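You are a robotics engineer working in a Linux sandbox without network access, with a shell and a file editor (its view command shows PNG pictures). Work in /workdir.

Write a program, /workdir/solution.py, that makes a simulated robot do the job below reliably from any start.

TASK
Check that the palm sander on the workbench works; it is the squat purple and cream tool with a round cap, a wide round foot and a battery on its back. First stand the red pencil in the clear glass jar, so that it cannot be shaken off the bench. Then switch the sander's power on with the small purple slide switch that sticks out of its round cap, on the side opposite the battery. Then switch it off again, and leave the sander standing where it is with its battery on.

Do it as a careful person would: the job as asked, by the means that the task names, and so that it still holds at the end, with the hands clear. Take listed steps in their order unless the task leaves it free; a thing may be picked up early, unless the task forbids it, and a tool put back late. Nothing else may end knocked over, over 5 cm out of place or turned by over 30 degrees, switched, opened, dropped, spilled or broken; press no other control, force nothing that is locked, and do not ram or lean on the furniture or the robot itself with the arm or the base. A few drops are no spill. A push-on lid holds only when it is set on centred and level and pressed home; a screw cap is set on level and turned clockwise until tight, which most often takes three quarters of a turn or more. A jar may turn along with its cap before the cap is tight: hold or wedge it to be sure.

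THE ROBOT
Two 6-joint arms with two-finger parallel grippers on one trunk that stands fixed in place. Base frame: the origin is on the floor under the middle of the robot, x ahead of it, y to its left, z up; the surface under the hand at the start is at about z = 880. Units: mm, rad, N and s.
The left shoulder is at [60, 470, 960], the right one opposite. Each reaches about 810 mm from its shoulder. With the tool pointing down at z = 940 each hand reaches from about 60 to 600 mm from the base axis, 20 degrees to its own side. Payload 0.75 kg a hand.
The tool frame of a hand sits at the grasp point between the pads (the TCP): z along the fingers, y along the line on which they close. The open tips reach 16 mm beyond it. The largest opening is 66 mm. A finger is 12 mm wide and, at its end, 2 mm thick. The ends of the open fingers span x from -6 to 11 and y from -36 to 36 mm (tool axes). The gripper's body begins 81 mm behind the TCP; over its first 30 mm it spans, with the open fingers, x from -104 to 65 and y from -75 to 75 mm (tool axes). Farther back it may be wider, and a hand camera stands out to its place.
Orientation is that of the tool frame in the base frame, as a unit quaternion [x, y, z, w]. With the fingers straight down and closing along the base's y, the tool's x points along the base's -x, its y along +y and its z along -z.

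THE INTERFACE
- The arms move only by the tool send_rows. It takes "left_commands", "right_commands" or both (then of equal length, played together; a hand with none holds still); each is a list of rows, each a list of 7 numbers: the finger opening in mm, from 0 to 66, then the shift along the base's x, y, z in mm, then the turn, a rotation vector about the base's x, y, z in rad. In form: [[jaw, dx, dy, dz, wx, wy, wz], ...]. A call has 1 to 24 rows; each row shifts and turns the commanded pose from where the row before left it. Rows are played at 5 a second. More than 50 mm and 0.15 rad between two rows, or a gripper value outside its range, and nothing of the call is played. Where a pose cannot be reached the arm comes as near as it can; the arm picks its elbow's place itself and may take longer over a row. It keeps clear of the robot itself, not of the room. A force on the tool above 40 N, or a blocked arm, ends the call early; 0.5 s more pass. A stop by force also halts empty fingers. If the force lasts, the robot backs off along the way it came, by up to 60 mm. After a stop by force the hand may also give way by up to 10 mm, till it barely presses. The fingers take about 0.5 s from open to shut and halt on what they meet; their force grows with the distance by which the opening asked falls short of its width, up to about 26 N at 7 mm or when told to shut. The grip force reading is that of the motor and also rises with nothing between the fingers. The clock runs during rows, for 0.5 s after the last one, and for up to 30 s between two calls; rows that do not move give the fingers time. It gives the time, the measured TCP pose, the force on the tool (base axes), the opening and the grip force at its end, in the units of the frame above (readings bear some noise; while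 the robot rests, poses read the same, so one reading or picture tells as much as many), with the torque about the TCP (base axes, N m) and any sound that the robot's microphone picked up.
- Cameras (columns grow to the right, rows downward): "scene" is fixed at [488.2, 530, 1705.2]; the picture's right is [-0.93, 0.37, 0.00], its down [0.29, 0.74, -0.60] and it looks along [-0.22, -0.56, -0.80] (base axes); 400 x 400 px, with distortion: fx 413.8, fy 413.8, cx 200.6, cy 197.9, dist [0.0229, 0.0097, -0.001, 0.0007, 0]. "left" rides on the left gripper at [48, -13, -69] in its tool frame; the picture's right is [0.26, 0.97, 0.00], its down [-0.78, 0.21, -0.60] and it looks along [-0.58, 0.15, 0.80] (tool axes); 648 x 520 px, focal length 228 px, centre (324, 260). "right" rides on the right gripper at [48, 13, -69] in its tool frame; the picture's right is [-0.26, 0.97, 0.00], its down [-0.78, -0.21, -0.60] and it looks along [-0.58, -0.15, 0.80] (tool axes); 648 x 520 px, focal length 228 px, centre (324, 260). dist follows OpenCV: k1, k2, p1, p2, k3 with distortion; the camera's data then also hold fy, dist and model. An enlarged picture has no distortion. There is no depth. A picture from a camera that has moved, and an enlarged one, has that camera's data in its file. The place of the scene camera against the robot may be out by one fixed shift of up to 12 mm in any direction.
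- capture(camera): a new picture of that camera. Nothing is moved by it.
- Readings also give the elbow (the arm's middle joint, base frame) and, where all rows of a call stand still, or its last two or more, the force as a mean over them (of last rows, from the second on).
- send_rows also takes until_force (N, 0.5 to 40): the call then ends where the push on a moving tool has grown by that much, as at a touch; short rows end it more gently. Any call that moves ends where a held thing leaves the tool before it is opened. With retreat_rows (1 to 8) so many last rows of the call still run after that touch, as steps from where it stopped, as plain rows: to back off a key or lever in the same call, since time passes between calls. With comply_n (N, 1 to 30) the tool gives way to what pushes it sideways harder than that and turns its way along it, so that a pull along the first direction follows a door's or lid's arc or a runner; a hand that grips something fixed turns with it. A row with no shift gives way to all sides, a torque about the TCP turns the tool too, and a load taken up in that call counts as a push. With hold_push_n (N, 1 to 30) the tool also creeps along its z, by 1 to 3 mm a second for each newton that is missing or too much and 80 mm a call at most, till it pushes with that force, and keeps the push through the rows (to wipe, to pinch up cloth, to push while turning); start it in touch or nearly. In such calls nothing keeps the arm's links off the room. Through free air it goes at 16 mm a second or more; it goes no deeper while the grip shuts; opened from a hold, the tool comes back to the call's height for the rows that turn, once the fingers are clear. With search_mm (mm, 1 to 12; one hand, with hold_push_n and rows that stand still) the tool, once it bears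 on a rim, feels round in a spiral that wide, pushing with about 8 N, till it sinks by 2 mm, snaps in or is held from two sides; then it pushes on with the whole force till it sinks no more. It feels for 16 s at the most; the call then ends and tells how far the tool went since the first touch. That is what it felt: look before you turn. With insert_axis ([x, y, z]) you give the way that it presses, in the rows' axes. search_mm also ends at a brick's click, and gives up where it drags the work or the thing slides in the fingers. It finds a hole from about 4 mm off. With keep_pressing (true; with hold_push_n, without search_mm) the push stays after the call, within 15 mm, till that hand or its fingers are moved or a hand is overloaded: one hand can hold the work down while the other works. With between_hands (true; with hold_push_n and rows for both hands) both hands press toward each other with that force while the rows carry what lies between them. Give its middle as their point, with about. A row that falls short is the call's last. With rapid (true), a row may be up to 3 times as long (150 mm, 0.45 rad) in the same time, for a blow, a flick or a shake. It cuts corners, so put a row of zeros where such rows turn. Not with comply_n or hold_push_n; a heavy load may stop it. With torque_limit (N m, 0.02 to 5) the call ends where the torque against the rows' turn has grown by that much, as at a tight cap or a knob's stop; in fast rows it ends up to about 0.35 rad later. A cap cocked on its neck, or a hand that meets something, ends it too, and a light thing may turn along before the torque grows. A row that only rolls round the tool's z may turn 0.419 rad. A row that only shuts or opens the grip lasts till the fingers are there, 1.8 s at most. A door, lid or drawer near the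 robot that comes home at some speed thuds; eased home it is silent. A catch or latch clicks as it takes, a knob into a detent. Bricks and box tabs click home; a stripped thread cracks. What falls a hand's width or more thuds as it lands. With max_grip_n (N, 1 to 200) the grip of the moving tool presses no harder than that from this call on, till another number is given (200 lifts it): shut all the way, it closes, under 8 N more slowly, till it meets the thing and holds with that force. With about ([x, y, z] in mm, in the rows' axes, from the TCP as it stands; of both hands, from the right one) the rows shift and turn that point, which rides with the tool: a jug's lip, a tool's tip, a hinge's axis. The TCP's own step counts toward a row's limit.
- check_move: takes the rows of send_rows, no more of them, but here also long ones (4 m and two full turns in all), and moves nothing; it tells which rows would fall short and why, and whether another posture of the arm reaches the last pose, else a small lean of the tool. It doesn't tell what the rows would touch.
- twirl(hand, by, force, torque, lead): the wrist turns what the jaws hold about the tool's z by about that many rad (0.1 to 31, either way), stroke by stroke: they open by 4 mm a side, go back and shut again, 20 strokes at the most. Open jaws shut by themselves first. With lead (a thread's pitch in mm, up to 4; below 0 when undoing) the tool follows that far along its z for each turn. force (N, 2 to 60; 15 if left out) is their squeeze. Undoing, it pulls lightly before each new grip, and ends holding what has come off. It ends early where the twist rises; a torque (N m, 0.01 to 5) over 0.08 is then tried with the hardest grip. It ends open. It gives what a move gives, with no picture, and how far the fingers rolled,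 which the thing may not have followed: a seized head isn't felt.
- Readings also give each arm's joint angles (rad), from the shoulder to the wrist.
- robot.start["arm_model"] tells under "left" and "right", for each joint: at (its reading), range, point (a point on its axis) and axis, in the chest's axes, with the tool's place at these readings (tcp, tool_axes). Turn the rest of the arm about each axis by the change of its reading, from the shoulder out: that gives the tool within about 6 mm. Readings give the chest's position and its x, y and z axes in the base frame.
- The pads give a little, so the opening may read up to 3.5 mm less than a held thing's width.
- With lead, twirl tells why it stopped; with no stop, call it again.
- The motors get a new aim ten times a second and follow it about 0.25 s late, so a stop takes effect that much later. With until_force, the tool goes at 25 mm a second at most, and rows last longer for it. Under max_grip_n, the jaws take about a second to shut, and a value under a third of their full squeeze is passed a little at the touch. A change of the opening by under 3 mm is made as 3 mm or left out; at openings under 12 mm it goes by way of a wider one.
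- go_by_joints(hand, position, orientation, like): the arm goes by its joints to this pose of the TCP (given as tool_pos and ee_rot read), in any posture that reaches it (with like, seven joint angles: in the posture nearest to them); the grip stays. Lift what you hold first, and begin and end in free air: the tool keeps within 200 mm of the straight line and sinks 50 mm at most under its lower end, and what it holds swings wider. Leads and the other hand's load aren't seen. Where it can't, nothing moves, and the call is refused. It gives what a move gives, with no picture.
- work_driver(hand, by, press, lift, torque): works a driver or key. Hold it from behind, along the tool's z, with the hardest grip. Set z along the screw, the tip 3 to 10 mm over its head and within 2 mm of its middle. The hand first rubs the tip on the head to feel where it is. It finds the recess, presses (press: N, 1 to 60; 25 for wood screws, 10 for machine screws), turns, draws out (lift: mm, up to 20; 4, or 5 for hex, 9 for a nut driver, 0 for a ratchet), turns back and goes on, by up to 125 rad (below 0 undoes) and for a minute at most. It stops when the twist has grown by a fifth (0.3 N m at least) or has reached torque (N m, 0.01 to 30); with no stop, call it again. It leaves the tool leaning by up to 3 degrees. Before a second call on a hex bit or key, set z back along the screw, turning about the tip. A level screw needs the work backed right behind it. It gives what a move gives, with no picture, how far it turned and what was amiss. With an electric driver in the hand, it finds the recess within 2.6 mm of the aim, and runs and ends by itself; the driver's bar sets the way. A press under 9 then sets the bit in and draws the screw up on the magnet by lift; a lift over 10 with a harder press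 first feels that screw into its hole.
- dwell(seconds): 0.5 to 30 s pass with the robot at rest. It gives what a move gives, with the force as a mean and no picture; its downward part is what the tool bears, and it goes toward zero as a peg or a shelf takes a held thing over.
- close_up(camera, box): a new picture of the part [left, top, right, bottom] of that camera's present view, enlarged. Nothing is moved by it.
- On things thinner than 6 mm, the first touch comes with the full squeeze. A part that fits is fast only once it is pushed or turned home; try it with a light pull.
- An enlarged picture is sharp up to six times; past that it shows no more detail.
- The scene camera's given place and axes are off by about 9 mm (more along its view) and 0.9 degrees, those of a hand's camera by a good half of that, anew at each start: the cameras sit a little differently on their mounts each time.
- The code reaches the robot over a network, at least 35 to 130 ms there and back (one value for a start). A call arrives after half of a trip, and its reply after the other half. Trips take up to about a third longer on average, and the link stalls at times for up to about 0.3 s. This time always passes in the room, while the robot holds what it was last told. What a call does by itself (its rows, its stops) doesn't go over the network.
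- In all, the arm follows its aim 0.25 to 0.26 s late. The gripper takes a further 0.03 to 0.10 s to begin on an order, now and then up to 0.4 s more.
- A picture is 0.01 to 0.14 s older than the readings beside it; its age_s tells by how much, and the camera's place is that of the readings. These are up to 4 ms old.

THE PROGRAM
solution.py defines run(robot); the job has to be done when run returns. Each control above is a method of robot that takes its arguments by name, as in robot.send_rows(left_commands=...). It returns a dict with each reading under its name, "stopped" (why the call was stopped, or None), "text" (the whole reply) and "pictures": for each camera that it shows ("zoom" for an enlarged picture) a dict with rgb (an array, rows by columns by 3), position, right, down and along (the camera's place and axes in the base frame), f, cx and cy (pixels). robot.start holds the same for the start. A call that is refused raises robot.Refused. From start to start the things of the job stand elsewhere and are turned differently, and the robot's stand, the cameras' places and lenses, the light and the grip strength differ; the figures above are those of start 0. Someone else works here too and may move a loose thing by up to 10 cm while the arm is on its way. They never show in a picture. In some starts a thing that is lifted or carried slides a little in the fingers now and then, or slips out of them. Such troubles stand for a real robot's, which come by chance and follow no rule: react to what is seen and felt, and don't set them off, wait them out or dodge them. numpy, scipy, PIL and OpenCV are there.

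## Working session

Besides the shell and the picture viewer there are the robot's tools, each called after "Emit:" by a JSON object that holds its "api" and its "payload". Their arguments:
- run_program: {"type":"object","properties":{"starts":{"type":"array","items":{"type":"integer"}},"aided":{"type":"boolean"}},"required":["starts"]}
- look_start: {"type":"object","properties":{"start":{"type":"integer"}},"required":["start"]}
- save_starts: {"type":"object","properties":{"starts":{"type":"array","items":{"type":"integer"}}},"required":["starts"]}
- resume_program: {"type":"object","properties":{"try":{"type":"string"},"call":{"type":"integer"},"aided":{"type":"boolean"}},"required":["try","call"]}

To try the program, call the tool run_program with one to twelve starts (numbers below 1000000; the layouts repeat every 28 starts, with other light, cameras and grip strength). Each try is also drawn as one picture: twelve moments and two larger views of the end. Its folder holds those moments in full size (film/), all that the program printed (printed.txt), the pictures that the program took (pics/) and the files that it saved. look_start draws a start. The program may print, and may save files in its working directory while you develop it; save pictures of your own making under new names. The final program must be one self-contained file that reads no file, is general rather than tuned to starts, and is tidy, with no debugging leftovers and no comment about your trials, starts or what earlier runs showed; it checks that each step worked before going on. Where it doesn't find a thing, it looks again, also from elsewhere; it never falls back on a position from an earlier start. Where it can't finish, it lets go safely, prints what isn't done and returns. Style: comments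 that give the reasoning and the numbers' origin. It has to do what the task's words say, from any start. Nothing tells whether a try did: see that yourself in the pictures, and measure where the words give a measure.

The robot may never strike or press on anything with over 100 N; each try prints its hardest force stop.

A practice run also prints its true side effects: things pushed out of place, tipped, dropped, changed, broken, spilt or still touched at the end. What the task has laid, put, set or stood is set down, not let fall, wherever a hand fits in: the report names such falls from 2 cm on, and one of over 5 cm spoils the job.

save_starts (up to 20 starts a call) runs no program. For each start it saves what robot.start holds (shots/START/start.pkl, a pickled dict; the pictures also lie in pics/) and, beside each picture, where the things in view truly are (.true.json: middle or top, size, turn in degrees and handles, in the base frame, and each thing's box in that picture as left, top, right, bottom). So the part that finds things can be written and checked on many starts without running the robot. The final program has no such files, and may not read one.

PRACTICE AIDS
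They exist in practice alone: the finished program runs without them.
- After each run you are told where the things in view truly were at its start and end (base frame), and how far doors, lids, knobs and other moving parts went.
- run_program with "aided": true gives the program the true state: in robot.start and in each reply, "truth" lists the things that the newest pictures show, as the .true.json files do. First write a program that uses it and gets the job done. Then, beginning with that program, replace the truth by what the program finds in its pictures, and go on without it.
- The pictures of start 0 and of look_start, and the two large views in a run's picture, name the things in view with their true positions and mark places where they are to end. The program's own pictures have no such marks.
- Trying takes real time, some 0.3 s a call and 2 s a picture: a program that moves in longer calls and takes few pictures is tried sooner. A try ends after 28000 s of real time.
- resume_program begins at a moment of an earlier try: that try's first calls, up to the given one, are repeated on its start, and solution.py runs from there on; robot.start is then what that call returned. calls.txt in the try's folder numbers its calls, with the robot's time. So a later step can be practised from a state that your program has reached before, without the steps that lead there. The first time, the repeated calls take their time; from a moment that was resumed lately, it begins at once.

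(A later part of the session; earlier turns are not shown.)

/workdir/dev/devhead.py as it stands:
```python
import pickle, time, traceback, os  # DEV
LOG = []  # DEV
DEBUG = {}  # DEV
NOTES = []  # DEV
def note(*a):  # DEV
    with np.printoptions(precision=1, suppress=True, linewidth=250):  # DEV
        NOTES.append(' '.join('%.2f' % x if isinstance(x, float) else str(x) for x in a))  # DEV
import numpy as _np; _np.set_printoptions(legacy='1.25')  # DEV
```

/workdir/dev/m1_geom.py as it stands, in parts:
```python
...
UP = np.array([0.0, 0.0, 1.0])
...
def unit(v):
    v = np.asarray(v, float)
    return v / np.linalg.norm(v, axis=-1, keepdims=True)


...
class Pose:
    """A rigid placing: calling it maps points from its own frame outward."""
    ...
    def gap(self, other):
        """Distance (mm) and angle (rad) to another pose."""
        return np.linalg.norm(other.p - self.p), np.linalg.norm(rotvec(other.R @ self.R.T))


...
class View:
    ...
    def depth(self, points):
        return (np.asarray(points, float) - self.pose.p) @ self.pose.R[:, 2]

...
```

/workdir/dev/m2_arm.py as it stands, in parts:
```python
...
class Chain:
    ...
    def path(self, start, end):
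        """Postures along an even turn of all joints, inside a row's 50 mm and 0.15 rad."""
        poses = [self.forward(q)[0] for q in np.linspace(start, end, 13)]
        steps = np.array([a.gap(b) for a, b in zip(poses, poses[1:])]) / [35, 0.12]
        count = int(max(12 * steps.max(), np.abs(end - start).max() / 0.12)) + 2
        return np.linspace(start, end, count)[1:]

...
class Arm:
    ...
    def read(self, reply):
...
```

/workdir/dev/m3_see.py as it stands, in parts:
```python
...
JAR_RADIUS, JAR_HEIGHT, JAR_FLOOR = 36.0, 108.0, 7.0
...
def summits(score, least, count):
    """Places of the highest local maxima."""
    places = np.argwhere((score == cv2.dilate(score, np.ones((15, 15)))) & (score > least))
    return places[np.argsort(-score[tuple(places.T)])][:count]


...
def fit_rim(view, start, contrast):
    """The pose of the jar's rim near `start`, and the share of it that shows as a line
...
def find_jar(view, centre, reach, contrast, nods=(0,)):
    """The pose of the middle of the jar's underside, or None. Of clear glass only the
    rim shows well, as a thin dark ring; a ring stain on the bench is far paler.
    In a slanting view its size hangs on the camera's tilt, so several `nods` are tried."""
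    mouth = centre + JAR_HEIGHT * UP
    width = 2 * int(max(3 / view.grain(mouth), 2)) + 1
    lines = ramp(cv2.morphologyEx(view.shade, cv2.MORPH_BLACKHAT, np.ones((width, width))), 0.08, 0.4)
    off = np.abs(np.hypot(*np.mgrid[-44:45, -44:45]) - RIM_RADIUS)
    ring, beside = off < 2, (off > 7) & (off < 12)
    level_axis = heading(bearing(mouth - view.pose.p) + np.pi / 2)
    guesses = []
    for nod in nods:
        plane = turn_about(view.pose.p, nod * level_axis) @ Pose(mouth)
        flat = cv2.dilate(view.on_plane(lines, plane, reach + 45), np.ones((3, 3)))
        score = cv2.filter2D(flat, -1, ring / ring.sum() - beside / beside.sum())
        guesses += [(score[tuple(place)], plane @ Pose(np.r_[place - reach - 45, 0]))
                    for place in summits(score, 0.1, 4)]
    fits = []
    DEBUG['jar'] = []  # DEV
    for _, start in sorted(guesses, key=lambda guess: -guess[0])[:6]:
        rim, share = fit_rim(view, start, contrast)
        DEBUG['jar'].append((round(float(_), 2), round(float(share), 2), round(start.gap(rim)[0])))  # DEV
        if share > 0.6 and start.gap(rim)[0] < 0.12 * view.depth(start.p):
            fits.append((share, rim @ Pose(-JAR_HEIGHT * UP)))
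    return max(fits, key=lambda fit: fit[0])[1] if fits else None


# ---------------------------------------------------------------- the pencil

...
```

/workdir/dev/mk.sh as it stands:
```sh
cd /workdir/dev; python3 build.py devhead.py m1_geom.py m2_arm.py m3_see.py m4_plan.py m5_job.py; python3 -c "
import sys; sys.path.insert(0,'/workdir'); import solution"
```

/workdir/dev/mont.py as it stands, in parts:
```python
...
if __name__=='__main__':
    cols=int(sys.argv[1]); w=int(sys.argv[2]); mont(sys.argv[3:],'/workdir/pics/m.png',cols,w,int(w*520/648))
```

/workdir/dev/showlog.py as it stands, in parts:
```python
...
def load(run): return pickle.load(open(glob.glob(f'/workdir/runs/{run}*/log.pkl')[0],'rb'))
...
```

```bash
cd /workdir/dev; cat m5_job.py
```

```text
# ---------------------------------------------------------------- the job

# Bench points at which the left hand's camera is aimed in turn while something is still
# missing. They cover that arm's reach, from its middle outward.
SEARCH = [(400, 160), (440, 300), (320, 220), (430, 0), (320, 60), (520, 150), (330, 380), (420, -130)]
NO_LOAD = np.zeros((0, 3))


class Job:
    """The left hand moves the pencil while the right one watches; the right one then
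    works the switch. The readings put a hand up to 16 mm and 6 degrees from where it
    is, so every last approach is steered by what a camera sees."""

    def __init__(self, robot):
        self.robot = robot
        self.left, self.right = Arm(robot, "left"), Arm(robot, "right")
        self.bench = Bench()
        self.hold = None          # how the left hand holds the pencil, while it does
        self.error = np.zeros(3)  # where that hand truly is, less its reading
        self.lookouts = []
        self.calibrated = set()
        self.power = None         # what the lamp last showed

    # ------------------------------------------------------------ moving through free air

    def route(self, arm, goal, points):
        """How far to rise first and the posture to swing to then, above the goal or at
        it, so as to pass the things, the other arm and low clutter (under 90 mm)."""
        chain, other = arm.chain, self.right if arm is self.left else self.left
        balls = other.chain.balls(other.q)
        for rise, drop in sorted(itertools.product((0, 40, 90, 150), repeat=2), key=sum):
            start, miss = chain.inverse(arm.pose.shifted(rise * UP), arm.q)
            end = chain.posture(goal.shifted(drop * UP))
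            if miss > 1 or end is None:
                continue
            postures = [start, *chain.path(start, end)]
            poses = [chain.forward(q)[0] for q in postures]
            if (min(pose(points)[:, 2].min() for pose in poses) > BENCH + 90
                    and min(between(chain.balls(q), balls) for q in postures) > 15
                    and self.bench.room(poses, points) > 15):
                return rise, end
        return None

    def travel(self, arm, goal, jaw=None):
        load = self.hold.sweep() if arm is self.left and self.hold else NO_LOAD
        points = np.concatenate([hand_points(max(arm.opening, jaw or 0)), load])
        way = self.route(arm, goal, points)
        if way is None and goal is not arm.rest:
            self.travel(arm, arm.rest)
            way = self.route(arm, goal, points)
        if way is None:
            raise Trouble("the %s hand finds no free way" % arm.side)
        rise, posture = way
        note('travel', arm.side, goal.p, 'rise', rise)  # DEV
        risen = not rise or arm.go(arm.pose.shifted(rise * UP))
        arm.jaw = arm.jaw if jaw is None else jaw
        if not (risen and arm.swing(posture) and arm.settle(goal, within=4)):
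            raise Trouble("the %s hand was stopped on its way" % arm.side)

    def calibrate(self, arm):
        for pose in plain_views(arm.chain, self.bench)[:4]:
            if arm not in self.calibrated:
                self.travel(arm, pose, 50)
                if arm.find_fingers():
                    self.calibrated.add(arm)
        if arm not in self.calibrated:
            raise Trouble("the %s camera does not see its fingers well" % arm.side)

    # ------------------------------------------------------------ finding the things

    def survey(self):
        """Find sander, jar and pencil, looking from above and then from the other side."""
        arm, found = self.left, Bench()
        for forward, lean in ((np.pi, -0.42), (0, -0.1)):
            mend = Pose()  # holds for as long as the hand keeps its attitude
            for x, y in SEARCH:
                target = np.array([x, y, BENCH])
                poses = (aimed(hand_facing(heading(forward), lean), target, far) for far in (420, 380))
                pose = next((p for p in poses if arm.chain.posture(p) is not None), None)
                if pose is None:
                    continue
                self.travel(arm, pose, 66)
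                DEBUG['tag'] = 'survey'  # DEV
                view = arm.look(target, 960)
                sander = find_sander(view, target)
                if sander is not None:
                    mend = levelling(view, sander)
                    found.sander = found.sander or mend @ sander
                    mend = mend.shifted(found.sander.p - mend(sander.p))
                view.pose = mend @ view.pose
                if found.jar is None:
                    jar = find_jar(view, target, 300, 0.22)
                    if jar is not None:
                        rim = view.pixel(jar(JAR_HEIGHT * UP))
                        found.jar = view.at_height(rim, BENCH + JAR_HEIGHT) - JAR_HEIGHT * UP
                if found.pencil is None:
                    found.pencil = find_lying_pencil(view, found)
                note('survey', found.sander and found.sander.p, found.jar, None if found.pencil is None else found.pencil.mean(0), DEBUG); DEBUG.clear()  # DEV
                missing = [name for name in ("sander", "jar", "pencil") if getattr(found, name) is None]
                if not missing:
                    self.bench = found
                    return
        raise Trouble("not found: " + ", ".join(missing))

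    # ------------------------------------------------------------ picking the pencil up

    def pencil_again(self, ends, slack):
        """The pencil's ends as the hand's camera sees them now. A difference of more
        than `slack` is not the arm's error: someone has moved it."""
        DEBUG['tag'] = 'hover'  # DEV
        seen = find_lying_pencil(self.left.look(ends.mean(0), 340), self.bench)
        if seen is not None and (seen[1] - seen[0]) @ (ends[1] - ends[0]) < 0:
            seen = seen[::-1]
        note('   pencil', None if seen is None else (seen - ends).ravel(), DEBUG); DEBUG.clear()  # DEV
        if seen is None or np.linalg.norm(seen - ends, axis=1).max() > slack:
            raise Trouble("the pencil is no longer where it lay")
        return seen

    def pick_up(self, hold, ends):
        """Pinch the pencil and lift it. Returns where it lay, as this arm reads it."""
        arm = self.left
        self.travel(arm, hold.lying(*ends).shifted(150 * UP), JAW_WIDE)
        for height, slack in ((70, 55), (22, 30), (22, 25), (22, 25)):
            ends = self.pencil_again(ends, slack)
            pose = hold.lying(*ends)
            if arm.pose.gap(pose.shifted(22 * UP))[0] < 6:
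                break
            arm.settle(pose.shifted(height * UP), within=2, stride=20)
        # The tips must be right on the bench to get below the pencil's middle.
        arm.go(pose.shifted(8 * UP), stride=8)
        arm.press(3, 6)
        note('pressed', arm.pose.p - pose.p)  # DEV
        ends = self.pencil_again(ends, 25)
        aside = arm.pose.inverse()(hold.lying(*ends)(Hold.PINCH))[1]
        note('   aside', aside)  # DEV
        if abs(aside) > 9:
            raise Trouble("the pencil is not between the fingers")
        arm.grip(15, rows=2)
        arm.press(3, 3)  # a slightly tilted hand had only one of its spread tips down
        arm.grip(0, rows=2, max_grip_n=200)
        arm.go(arm.pose.shifted(40 * UP), stride=10)
        self.hold = hold
        self.check_hold()
        return ends

    def check_hold(self):
        if not 3 < self.left.opening < 10:  # the pads give, so the 8 mm pencil reads about 6
            self.hold = None
            raise Trouble("the pencil is not in the fingers")

    def lay_down(self, ends):
        arm = self.left
        pose = Hold(self.hold.length, np.clip(self.hold.slant, -0.1, 0.45)).lying(*ends)
        self.travel(arm, pose.shifted(150 * UP))
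        arm.go(pose.shifted(14 * UP), stride=20)
        arm.press(2, 8)
        arm.grip(JAW_WIDE)
        self.hold = None

    # ------------------------------------------------------------ standing it in the jar

    def sight(self, place, painted):
        """The pencil's streak from one lookout, in a view that is lined up on the jar's
        rim, for fit_hold; None if either does not show. `painted` is where the lower end
        of the paint and a point above it are expected."""
        bench, mouth = self.bench, self.bench.jar + JAR_HEIGHT * UP
        if self.right.pose.gap(place.pose)[0] > 15:
            self.travel(self.right, place.pose, 66)
        DEBUG['tag'] = 'watch'  # DEV
        view = self.right.look(mouth + 25 * UP, 440)
        jar = find_jar(view, bench.jar, 150, 0.12, np.arange(-0.12, 0.13, 0.03))
        note('   jar', DEBUG); DEBUG.clear()  # DEV
        if jar is None:
            return None
        mend = levelling(view, jar)
        moved = mend(jar.p) - bench.jar
        note('   moved', moved, np.degrees(rotvec(mend.R)))  # DEV
        if np.linalg.norm(moved) > 60:
            bench.jar = bench.jar + moved
            raise JarMoved("the jar does not stay in its place")
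        view.pose = (mend @ view.pose).shifted(-moved)
        low, high = view.pixel(painted)
        for pixels, width in red_streaks(view):
            if 4 < width * view.grain(mouth) < 16 and abs(unit(pixels[1] - pixels[0]) @ unit(high - low)) > 0.6:
                pixels = pixels[np.argsort(pixels @ (high - low))]
                beyond = pixels[:1] + 5 * unit(pixels[0] - pixels[1])
                return view, pixels, view.shows(beyond)[0] and not bench.hides(view.pose.p, painted[0], 12)
        return None

    def watch(self, tool, hold):
        """Look from two sides. Returns the hold and the hand's error that are seen."""
        painted, sights, blind = tool(hold.points([20, 100])) + self.error, {}, 0
        while True:
            merit, pair = best_pair(self.lookouts) or (None, None)
            if pair is None or blind > 4:
                raise Trouble("the pencil is not seen at the jar")
            due = [place for place in pair if place not in sights]
            if not due:
                hold, error, miss = fit_hold([sights[place] for place in pair], tool, hold, self.error)
                note('   fit len', hold.length, 'slant', np.degrees(hold.slant), 'swerve', np.degrees(hold.swerve), 'error', error, 'miss', miss, 'end', tool(hold.end) + error - self.bench.jar, [sights[p][2] for p in pair])  # DEV
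                return hold, error, miss
            place = min(due, key=lambda place: self.right.pose.gap(place.pose)[0])
            sights[place] = self.sight(place, painted)
            if sights[place] is None:  # nor will it show from right beside that place
                self.lookouts = [other for other in self.lookouts if other.pose.gap(place.pose)[0] > 50]
                blind += 1

    def lower_into_jar(self):
        """Bring the pencil's end down to the jar's floor in three stages, each checked.
        Returns the pose to draw back to."""
        arm, bench = self.left, self.bench
        plan = plan_facing(arm.chain, bench, self.hold, find_lookouts(self.right.chain, bench))
        if plan is None:
            raise Trouble("there is no room to bring the pencil to the jar")
        (angle, self.lookouts), stage = plan, 0
        self.travel(arm, insertion(arm.chain, bench, self.hold, angle)[1][0].shifted(-self.error))
        for _ in range(12):
            self.check_hold()
            self.hold, self.error, miss = self.watch(arm.pose, self.hold)
            self.check_hold()
            end, way = arm.pose(self.hold.end) + self.error - bench.jar, arm.pose.R @ self.hold.way
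            note('stage', stage, end, way)  # DEV
            if miss > 6:  # it slipped between the two pictures
                continue
            if stage == 2 and within_jar(end, way) and end[2] < JAR_FLOOR + 18:
                return arm.pose.shifted(-60 * heading(angle) + 40 * UP)
            if stage > 0 and not within_jar(end, way):
                arm.go(arm.pose.shifted((JAR_HEIGHT + 45 - end[2]) * UP), stride=15)
                stage = 0
                continue
            plan = insertion(arm.chain, bench, self.hold, angle)
            if plan is None:
                raise Trouble("the pencil has slipped too far in the fingers")
            poses = [pose.shifted(-self.error) for pose in plan[1]]
            if stage == 0:
                far = arm.pose.gap(poses[0])
                arm.settle(poses[0], within=2, stride=15)
                if far[0] > 30 or far[1] > 0.2:  # the error may change over so long a move
                    continue
            stage = min(stage + 1, 2)
            arm.go(poses[stage], stride=12)
            if stage == 2:
                arm.press(2, 7)
        raise Trouble("the pencil does not go into the jar")

    def release_in_jar(self, away):
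        arm, tool, hold = self.left, self.left.pose, self.hold
        arm.grip(40)
        self.hold = None
        arm.go(away, stride=15)
        arm.go(away.shifted(60 * UP))
        self.bench.jar_filled = True
        self.travel(arm, arm.rest)
        hold, error, miss = self.watch(tool, hold)
        if miss > 10 or not within_jar(tool(hold.end) + error - self.bench.jar, tool.R @ hold.way, 8):
            raise Trouble("the pencil did not stay in the jar")

    def stand_pencil(self):
        self.travel(self.right, self.right.rest)
        self.survey()
        self.calibrate(self.left)
        plan = plan_pick(self.left.chain, self.bench, (145, 135, 125), np.radians([25, 15, 5, -5]))
        if plan is None:
            raise Trouble("there is no room to take the pencil")
        note('pick', plan[0].length, np.degrees(plan[0].slant))  # DEV
        lay = self.pick_up(*plan)
        try:
            away = attempt(self.lower_into_jar, 3, JarMoved)
        except Trouble:
            if self.hold and self.left.opening > 3:
                self.travel(self.right, self.right.rest)
                self.lay_down(lay)
            self.hold = None
            raise
        self.release_in_jar(away)

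    # ------------------------------------------------------------ the switch

    def sander_again(self, reaches=(20, 14, 10, 6, 4, 3)):
        """Find the sander in the right hand's picture, and read its lamp."""
        sander = self.bench.sander
        DEBUG['tag'] = 'sander'  # DEV
        view = self.right.look(sander([15, 0, 100]), 210)
        seen = fit_sander(view, sander, reaches) or find_sander(view, np.r_[sander.p[:2], BENCH])
        note('   sander', seen and (seen.p, np.degrees(rotvec(seen.R)), 'tip', seen.inverse()(self.right.pose(TIP))), DEBUG); DEBUG.clear()  # DEV
        if seen is None:
            raise Trouble("the sander is not seen from the hand")
        self.bench.sander = seen
        return view

    def find_switch(self):
        """Look at the sander from some way off, where it may have been moved meanwhile."""
        arm, sander = self.right, self.bench.sander
        toward = bearing(-sander.R[:, 0])
        for turn, lean in itertools.product((0, -0.5, 0.5), (0.25, 0.6)):
            pose = aimed(hand_facing(heading(toward + turn), lean), sander([0, 0, 70]), 330, 0.15)
            if arm.chain.posture(pose) is not None:
                self.travel(arm, pose, 66)
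                DEBUG['tag'] = 'sander far'  # DEV
                view = arm.look(sander([0, 0, 70]), 480)
                seen = find_sander(view, np.r_[sander.p[:2], BENCH])
                note('   sander', seen and (seen.p, np.degrees(rotvec(seen.R))), DEBUG); DEBUG.clear()  # DEV
                if seen is not None:
                    self.bench.sander = levelling(view, seen) @ seen
                    return
        raise Trouble("the sander is not found again")

    def read_lamp(self):
        self.power = lamp_lit(self.sander_again(), self.bench.sander)
        note('lamp', self.power, DEBUG); DEBUG.clear()  # DEV
        return self.power

    def slide_switch(self, on, pinch):
        """Pinch the switch and push it over; the hand ends where it began, drawn back."""
        arm, bench = self.right, self.bench
        pinch = pinch.shifted([0, SWITCH_Y[not on], 0])
        try:
            for by in ([7, 0, 22], [2.5, 0, 7], [0, 0, 0], [0, 0, 0], [0, 0, 0]):
                before = bench.sander
                arm.settle(before @ pinch.shifted(by), within=1.2, stride=10, jaw=JAW_WIDE)
                self.sander_again()
                if before.gap(bench.sander)[0] > 25:
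                    raise Trouble("the sander has been moved")
                off = (bench.sander.inverse() @ arm.pose)(TIP) - pinch(TIP)
                if np.all(np.abs(off) < [1.2, 2.5, 2.5]):
                    break
            arm.grip(0, rows=2, max_grip_n=20)
            note('pinch', arm.opening)  # DEV
            if not 12 < arm.opening < 18:
                raise Trouble("the switch is not in the fingers")
            # Bearing down adds to the friction that keeps the sander from turning.
            arm.press(6, 4)
            step = bench.sander.R[:, 1] * [1, 1, 0] * (3 if on else -3)
            start = arm.pose
            for _ in range(9):
                arm.press(6, 1, step)
                gone = start.gap(arm.pose)[0]
                note('   slide', gone, [l for l in arm.reply['text'].split('\n') if l.startswith('heard')], [t.get('now') for t in arm.reply.get('truth', []) if t['name'] == 'sander switch'])  # DEV
                if "click" in arm.reply["text"] or gone > 14:
                    break
        finally:
            arm.grip(JAW_WIDE)
            arm.settle(bench.sander @ pinch.shifted([15, 0, 25]), within=4, stride=10)
            arm.settle(bench.sander @ pinch.shifted([30, 0, 65]), within=4, jaw=66)

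    def set_power(self, on):
        arm = self.right
        self.calibrate(arm)
        if np.linalg.norm(arm.pose.p - self.bench.sander([75, 0, 180])) > 40 or self.power is None:
            self.find_switch()
            pinch = plan_switch(arm.chain, self.bench.sander)
            self.travel(arm, self.bench.sander @ pinch.shifted([30, 0, 65]), 66)
        if self.read_lamp() != on:
            self.slide_switch(on, plan_switch(arm.chain, self.bench.sander))
            if self.read_lamp() != on:
                raise Trouble("the lamp does not follow the switch")

    def withdraw(self):
        for arm in (self.left, self.right):
            try:
                self.travel(arm, arm.rest)
            except Trouble as trouble:
                print("Not withdrawn:", trouble)


class JarMoved(Trouble):
    """The jar stands elsewhere than the plan has it."""


def within_jar(end, way, slack=0):
    """Whether a pencil with its lower end there (from the jar's underside) and pointing
    down that way is inside the wall and passes through the mouth."""
    crossing = end + way * (JAR_HEIGHT - end[2]) / way[2]
    return (end[2] < JAR_HEIGHT - 5 and np.hypot(*end[:2]) < JAR_RADIUS - 3 + slack
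            and np.hypot(*crossing[:2]) < RIM_RADIUS + slack)


def attempt(step, times, kind=Trouble):
    """Do a step; after trouble of this kind begin it anew, that many times in all."""
    for left in reversed(range(times)):
        try:
            return step()
        except kind as trouble:
            note('TROUBLE', trouble)  # DEV
            if not left:
                raise


def run(robot):
    job = Job(robot)
    steps = [("stand the pencil in the jar", job.stand_pencil),
             ("switch the sander on", lambda: job.set_power(True)),
             ("switch the sander off", lambda: job.set_power(False))]
    try:  # DEV
      for number, (_, step) in enumerate(steps):
        try:
            attempt(step, 6)
        except (Trouble, robot.Refused) as trouble:
            print("Not done: %s (%s)." % ("; ".join(name for name, _ in steps[number:]), trouble))
            break
      job.withdraw()
    except Exception:  # DEV
        print(traceback.format_exc()[-900:])  # DEV
    print('t', job.right.reply['time_s'], [n for n in NOTES if n.startswith(('TROUBLE', 'STOPPED'))][:8])  # DEV
    open('notes.txt', 'w').write('\n'.join(NOTES)); pickle.dump(LOG, open('log.pkl', 'wb'))  # DEV
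```

```bash
cd /workdir/dev; cat mont.py; cat > show.py <<'EOF'
import sys, pickle, numpy as np, cv2
sys.path.insert(0,'/workdir')
run=sys.argv[1]; idx=[int(a) for a in sys.argv[2:]]
L=pickle.load(open(f'/workdir/runs/{run}/log.pkl','rb'))
ims=[]
for i in idx:
    im=L[i]['pic']['rgb'].copy()
    im=cv2.resize(im,(520,int(520*im.shape[0]/im.shape[1])),interpolation=cv2.INTER_AREA)
    im=cv2.copyMakeBorder(im,0,max(0,420-im.shape[0]),0,0,0)[:420]
    cv2.putText(im,f"{i} {L[i]['tag']}",(5,20),0,0.6,(255,255,0),2)
    ims.append(im)
while len(ims)%3 and len(ims)>3: ims.append(ims[0]*0)
rows=[np.hstack(ims[k:k+3]) for k in range(0,len(ims),3)]
cv2.imwrite('/workdir/pics/m.png',np.vstack(rows)[...,::-1])
EOF
python3 show.py 012_start109 13 14 15; python3 show.py 012_start108 10 11 12 13 14 15; cp ../pics/m.png ../pics/m2.png; python3 show.py 012_start109 13 14 15
```

```text
import sys,cv2,numpy as np
def mont(files,out,cols=3,w=648,h=520):
    ims=[]
    for f in files:
        im=cv2.imread(f) if isinstance(f,str) else f
        s=min(w/im.shape[1],h/im.shape[0]); im=cv2.resize(im,None,fx=s,fy=s,interpolation=cv2.INTER_AREA if s<1 else cv2.INTER_CUBIC)
        c=np.zeros((h,w,3),np.uint8); c[:im.shape[0],:im.shape[1]]=im[:h,:w]
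        if isinstance(f,str): cv2.putText(c,f[-32:],(4,14),0,0.5,(0,255,255),1)
        ims.append(c)
    while len(ims)%cols: ims.append(ims[0]*0)
    cv2.imwrite(out,np.vstack([np.hstack(ims[i:i+cols]) for i in range(0,len(ims),cols)]))
if __name__=='__main__':
    cols=int(sys.argv[1]); w=int(sys.argv[2]); mont(sys.argv[3:],'/workdir/pics/m.png',cols,w,int(w*520/648))
```

View /workdir/pics/m.png

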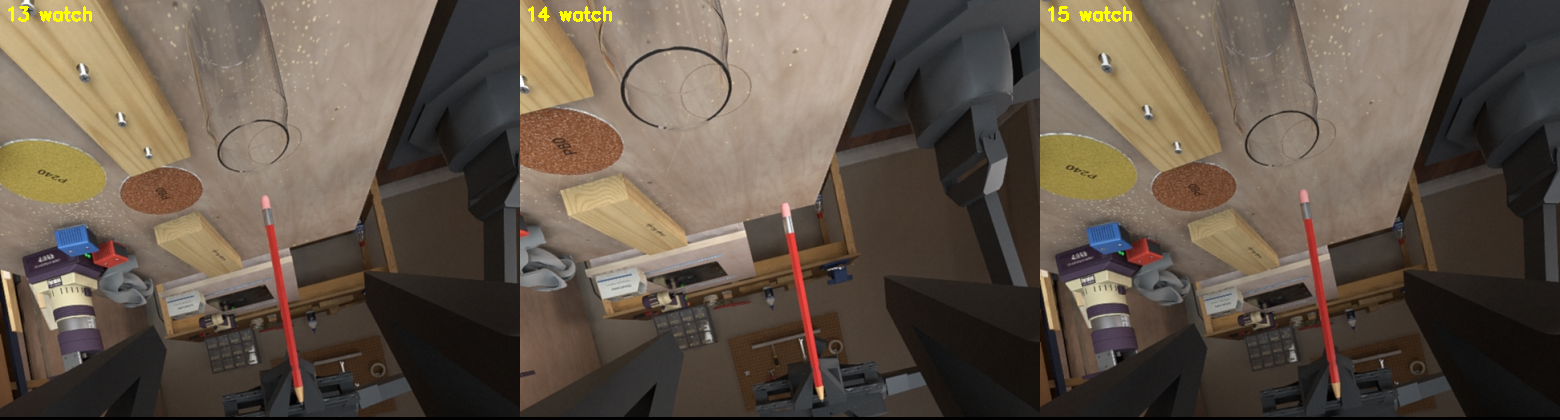

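View /workdir/pics/m2.png

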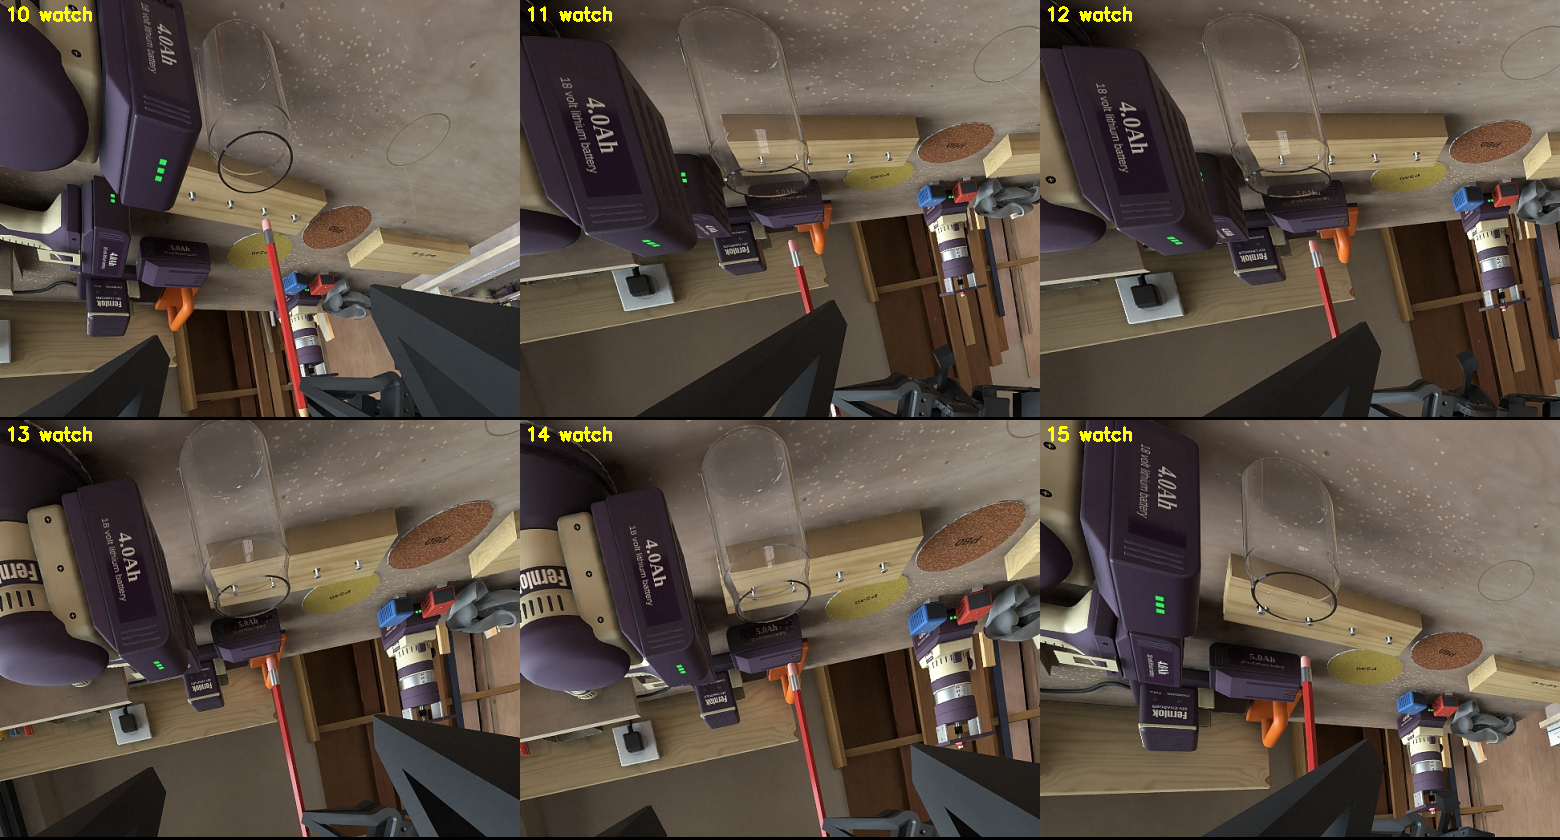

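```bash
cd /workdir/dev; python3 - <<'EOF'
s=open('m3_see.py').read()
old=s[s.index("    fits = []\n    DEBUG['jar']"):s.index("# ---------------------------------------------------------------- the pencil")]
new='''    DEBUG['jar'] = []  # DEV
    for _, start in sorted(guesses, key=lambda guess: -guess[0])[:4]:
        rim, share = fit_rim(view, start, contrast)
        DEBUG['jar'].append((round(float(_), 2), round(float(share), 2), round(start.gap(rim)[0]), round(np.degrees(np.arccos(rim.R[2, 2])))))  # DEV
        if share > 0.6 and start.gap(rim)[0] < 0.12 * view.depth(start.p) and rim.R[2, 2] > np.cos(0.17):
            return rim @ Pose(-JAR_HEIGHT * UP)
    return None


'''
s=s.replace(old,new)
s=s.replace("for place in summits(score, 0.1, 4)]","for place in summits(score, 0.4, 4)]")
open('m3_see.py','w').write(s)
EOF
grep -h "^survey" ../runs/01*/notes.txt ../runs/01*/printed.txt 2>/dev/null | cut -c1-300 | head -20; sh mk.sh
```

```text
survey [462.6 -76.6 880. ] [465.7  90.4 880. ] [336.4 245.1 884. ] {'guess': [0.7, 0.33], 'share': np.float64(0.72), 'jar': [(0.8, 0.83, 7), (0.3, 0.28, 54), (0.26, 0.18, 3), (0.21, 0.1, 4)], 'pencil': (135, array([ True,  True]))}
survey [461.2 -79.  880. ] [465.8  88.1 880. ] [338.3 243.7 884. ] {'guess': [0.73, 0.33], 'share': np.float64(0.69), 'jar': [(0.82, 0.86, 6), (0.29, 0.26, 53), (0.24, 0.13, 3), (0.23, 0.16, 6)], 'pencil': (134, array([ True,  True]))}
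survey [460.8 -78.3 880. ] [465.6  88.6 880. ] [338.  244.7 884. ] {'guess': [0.73, 0.32], 'share': np.float64(0.72), 'jar': [(0.78, 0.84, 7), (0.29, 0.23, 58), (0.25, 0.16, 4), (0.23, 0.13, 3)], 'pencil': (135, array([ True,  True]))}
survey [461.3 -79.3 880. ] [466.1  87.9 880. ] [338.6 243.8 884. ] {'guess': [0.73, 0.33], 'share': np.float64(0.71), 'jar': [(0.82, 0.86, 6), (0.31, 0.3, 51), (0.26, 0.19, 11), (0.25, 0.14, 4)], 'pencil': (134, array([ True,  True]))}
survey [461.3 -78.7 880. ] [466.   88.2 880. ] [338.3 244.1 884. ] {'guess': [0.74, 0.33], 'share': np.float64(0.69), 'jar': [(0.81, 0.84, 6), (0.32, 0.34, 56), (0.24, 0.18, 3), (0.21, 0.09, 3)], 'pencil': (134, array([ True,  True]))}
survey [461.6 -79.2 880. ] [466.3  87.9 880. ] [338.6 243.7 884. ] {'guess': [0.73, 0.33], 'share': np.float64(0.71), 'jar': [(0.8, 0.86, 6), (0.28, 0.21, 59), (0.26, 0.16, 2), (0.22, 0.11, 34)], 'pencil': (134, array([ True,  True]))}
survey [396.7 -85.1 880. ] [430.1 167.4 880. ] [337.2 135.  884. ] {'guess': [0.79, 0.39], 'share': np.float64(0.85), 'jar': [(0.75, 0.81, 4), (0.27, 0.23, 3), (0.21, 0.1, 3), (0.21, 0.13, 4)], 'pencil': (134, array([ True,  True]))}
survey [397.2 -85.  880. ] [429.3 167.8 880. ] [336.7 135.  884. ] {'guess': [0.77, 0.39], 'share': np.float64(0.86), 'jar': [(0.75, 0.83, 4), (0.27, 0.27, 5), (0.22, 0.13, 9), (0.2, 0.1, 16)], 'pencil': (134, array([ True,  True]))}
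survey [397.4 -84.2 880. ] [429.5 168.5 880. ] [336.8 135.9 884. ] {'guess': [0.77, 0.39], 'share': np.float64(0.86), 'jar': [(0.76, 0.81, 5), (0.27, 0.24, 5), (0.21, 0.13, 4), (0.21, 0.13, 10)], 'pencil': (135, array([ True,  True]))}
survey [397. -85. 880.] [428.9 167.8 880. ] [336.3 134.4 884. ] {'guess': [0.77, 0.38], 'share': np.float64(0.86), 'jar': [(0.78, 0.86, 4), (0.28, 0.29, 5), (0.21, 0.1, 2), (0.2, 0.13, 2)], 'pencil': (134, array([ True,  True]))}
survey [396.8 -85.4 880. ] [428.9 167.5 880. ] [336.1 134.5 884. ] {'guess': [0.77, 0.39], 'share': np.float64(0.86), 'jar': [(0.76, 0.84, 4), (0.27, 0.29, 7), (0.21, 0.14, 10), (0.21, 0.14, 4)], 'pencil': (134, array([ True,  True]))}
survey [397.4 -84.7 880. ] [429.6 168.  880. ] [337.  135.4 884. ] {'guess': [0.77, 0.39], 'share': np.float64(0.88), 'jar': [(0.75, 0.81, 4), (0.27, 0.28, 5), (0.21, 0.13, 10), (0.2, 0.11, 2)], 'pencil': (134, array([ True,  True]))}
survey [462.7 -76.7 880. ] [465.8  90.3 880. ] [336.6 244.9 884. ] {'guess': [0.7, 0.32], 'share': 0.7, 'jar': [(0.81, 0.86, 7), (0.29, 0.29, 55), (0.25, 0.16, 6), (0.24, 0.17, 3)], 'pencil': (135, array([ True,  True]))}
survey [396.8 -85.8 880. ] [430.1 166.8 880. ] [337.4 134.4 884. ] {'guess': [0.79, 0.4], 'share': 0.85, 'jar': [(0.76, 0.86, 4), (0.27, 0.24, 3), (0.23, 0.1, 3), (0.22, 0.13, 4)], 'pencil': (134, array([ True,  True]))}
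survey [396.3 -86.2 880. ] [428.8 166.6 880. ] [294.7 195.6 884. ] {'guess': [0.79, 0.43], 'share': 0.88, 'jar': [(0.78, 0.82, 4), (0.27, 0.3, 7), (0.23, 0.1, 1), (0.21, 0.14, 2)], 'pencil': (135, array([ True,  True]))}
survey 14.0 [('pencil', [361.0, 186.0, 884.0], 79.0, 0), ('glass brush jar', [457.0, 117.0, 934.0], 21.0, 0), ('palm sander', [502.0, -80.0, 951.0], -90.0, 0)] tool [ 320.8  161.5 1184.3] open 25.0 [6.4, -11.4, 7.6] None []
survey 14.5 [('pencil', [370.0, 232.0, 884.0], -123.0, 0), ('glass brush jar', [383.0, 101.0, 934.0], -83.0, 0), ('palm sander', [402.0, -80.0, 951.0], -90.0, 0)] tool [ 321.6  159.9 1188.3] open 25.1 [3.2, -1.7, -4.3] None []
survey 13.5 [('pencil', [315.0, 196.0, 884.0], -114.0, 0), ('glass brush jar', [421.0, 163.0, 934.0], 146.0, 0), ('palm sander', [452.0, -130.0, 951.0], -90.0, 0)] tool [ 321.7  160.4 1183.1] open 25.0 [7.2, -15.0, 12.6] None []
survey 12.3 [('pencil', [442.0, 199.0, 884.0], 36.0, 0), ('glass brush jar', [481.0, 363.0, 934.0], -25.0, 0), ('palm sander', [452.0, 70.0, 951.0], -90.0, 0)] tool [ 320.1  160.4 1187.9] open 25.1 [4.6, -8.8, 2.8] None []
survey 11.3 [('pencil', [269.0, 217.0, 884.0], 62.0, 0), ('glass brush jar', [389.0, 267.0, 934.0], -89.0, 0), ('palm sander', [402.0, -30.0, 951.0], -90.0, 0)] tool [ 321.3  160.5 1182.9] open 25.2 [6.7, -10.2, 6.1] None []
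```

```bash
cd /workdir/dev; python3 - <<'EOF'
s=open('m5_job.py').read()
s=s.replace("        note('   jar', DEBUG); DEBUG.clear()  # DEV","        note('   jar', jar is not None, 'elev', np.degrees(np.arcsin(unit(view.pose.p - mouth)[2])), 'dist', np.linalg.norm(view.pose.p - mouth), DEBUG); DEBUG.clear()  # DEV")
open('m5_job.py','w').write(s)
EOF
sh mk.sh
```

```text
(no output)
```

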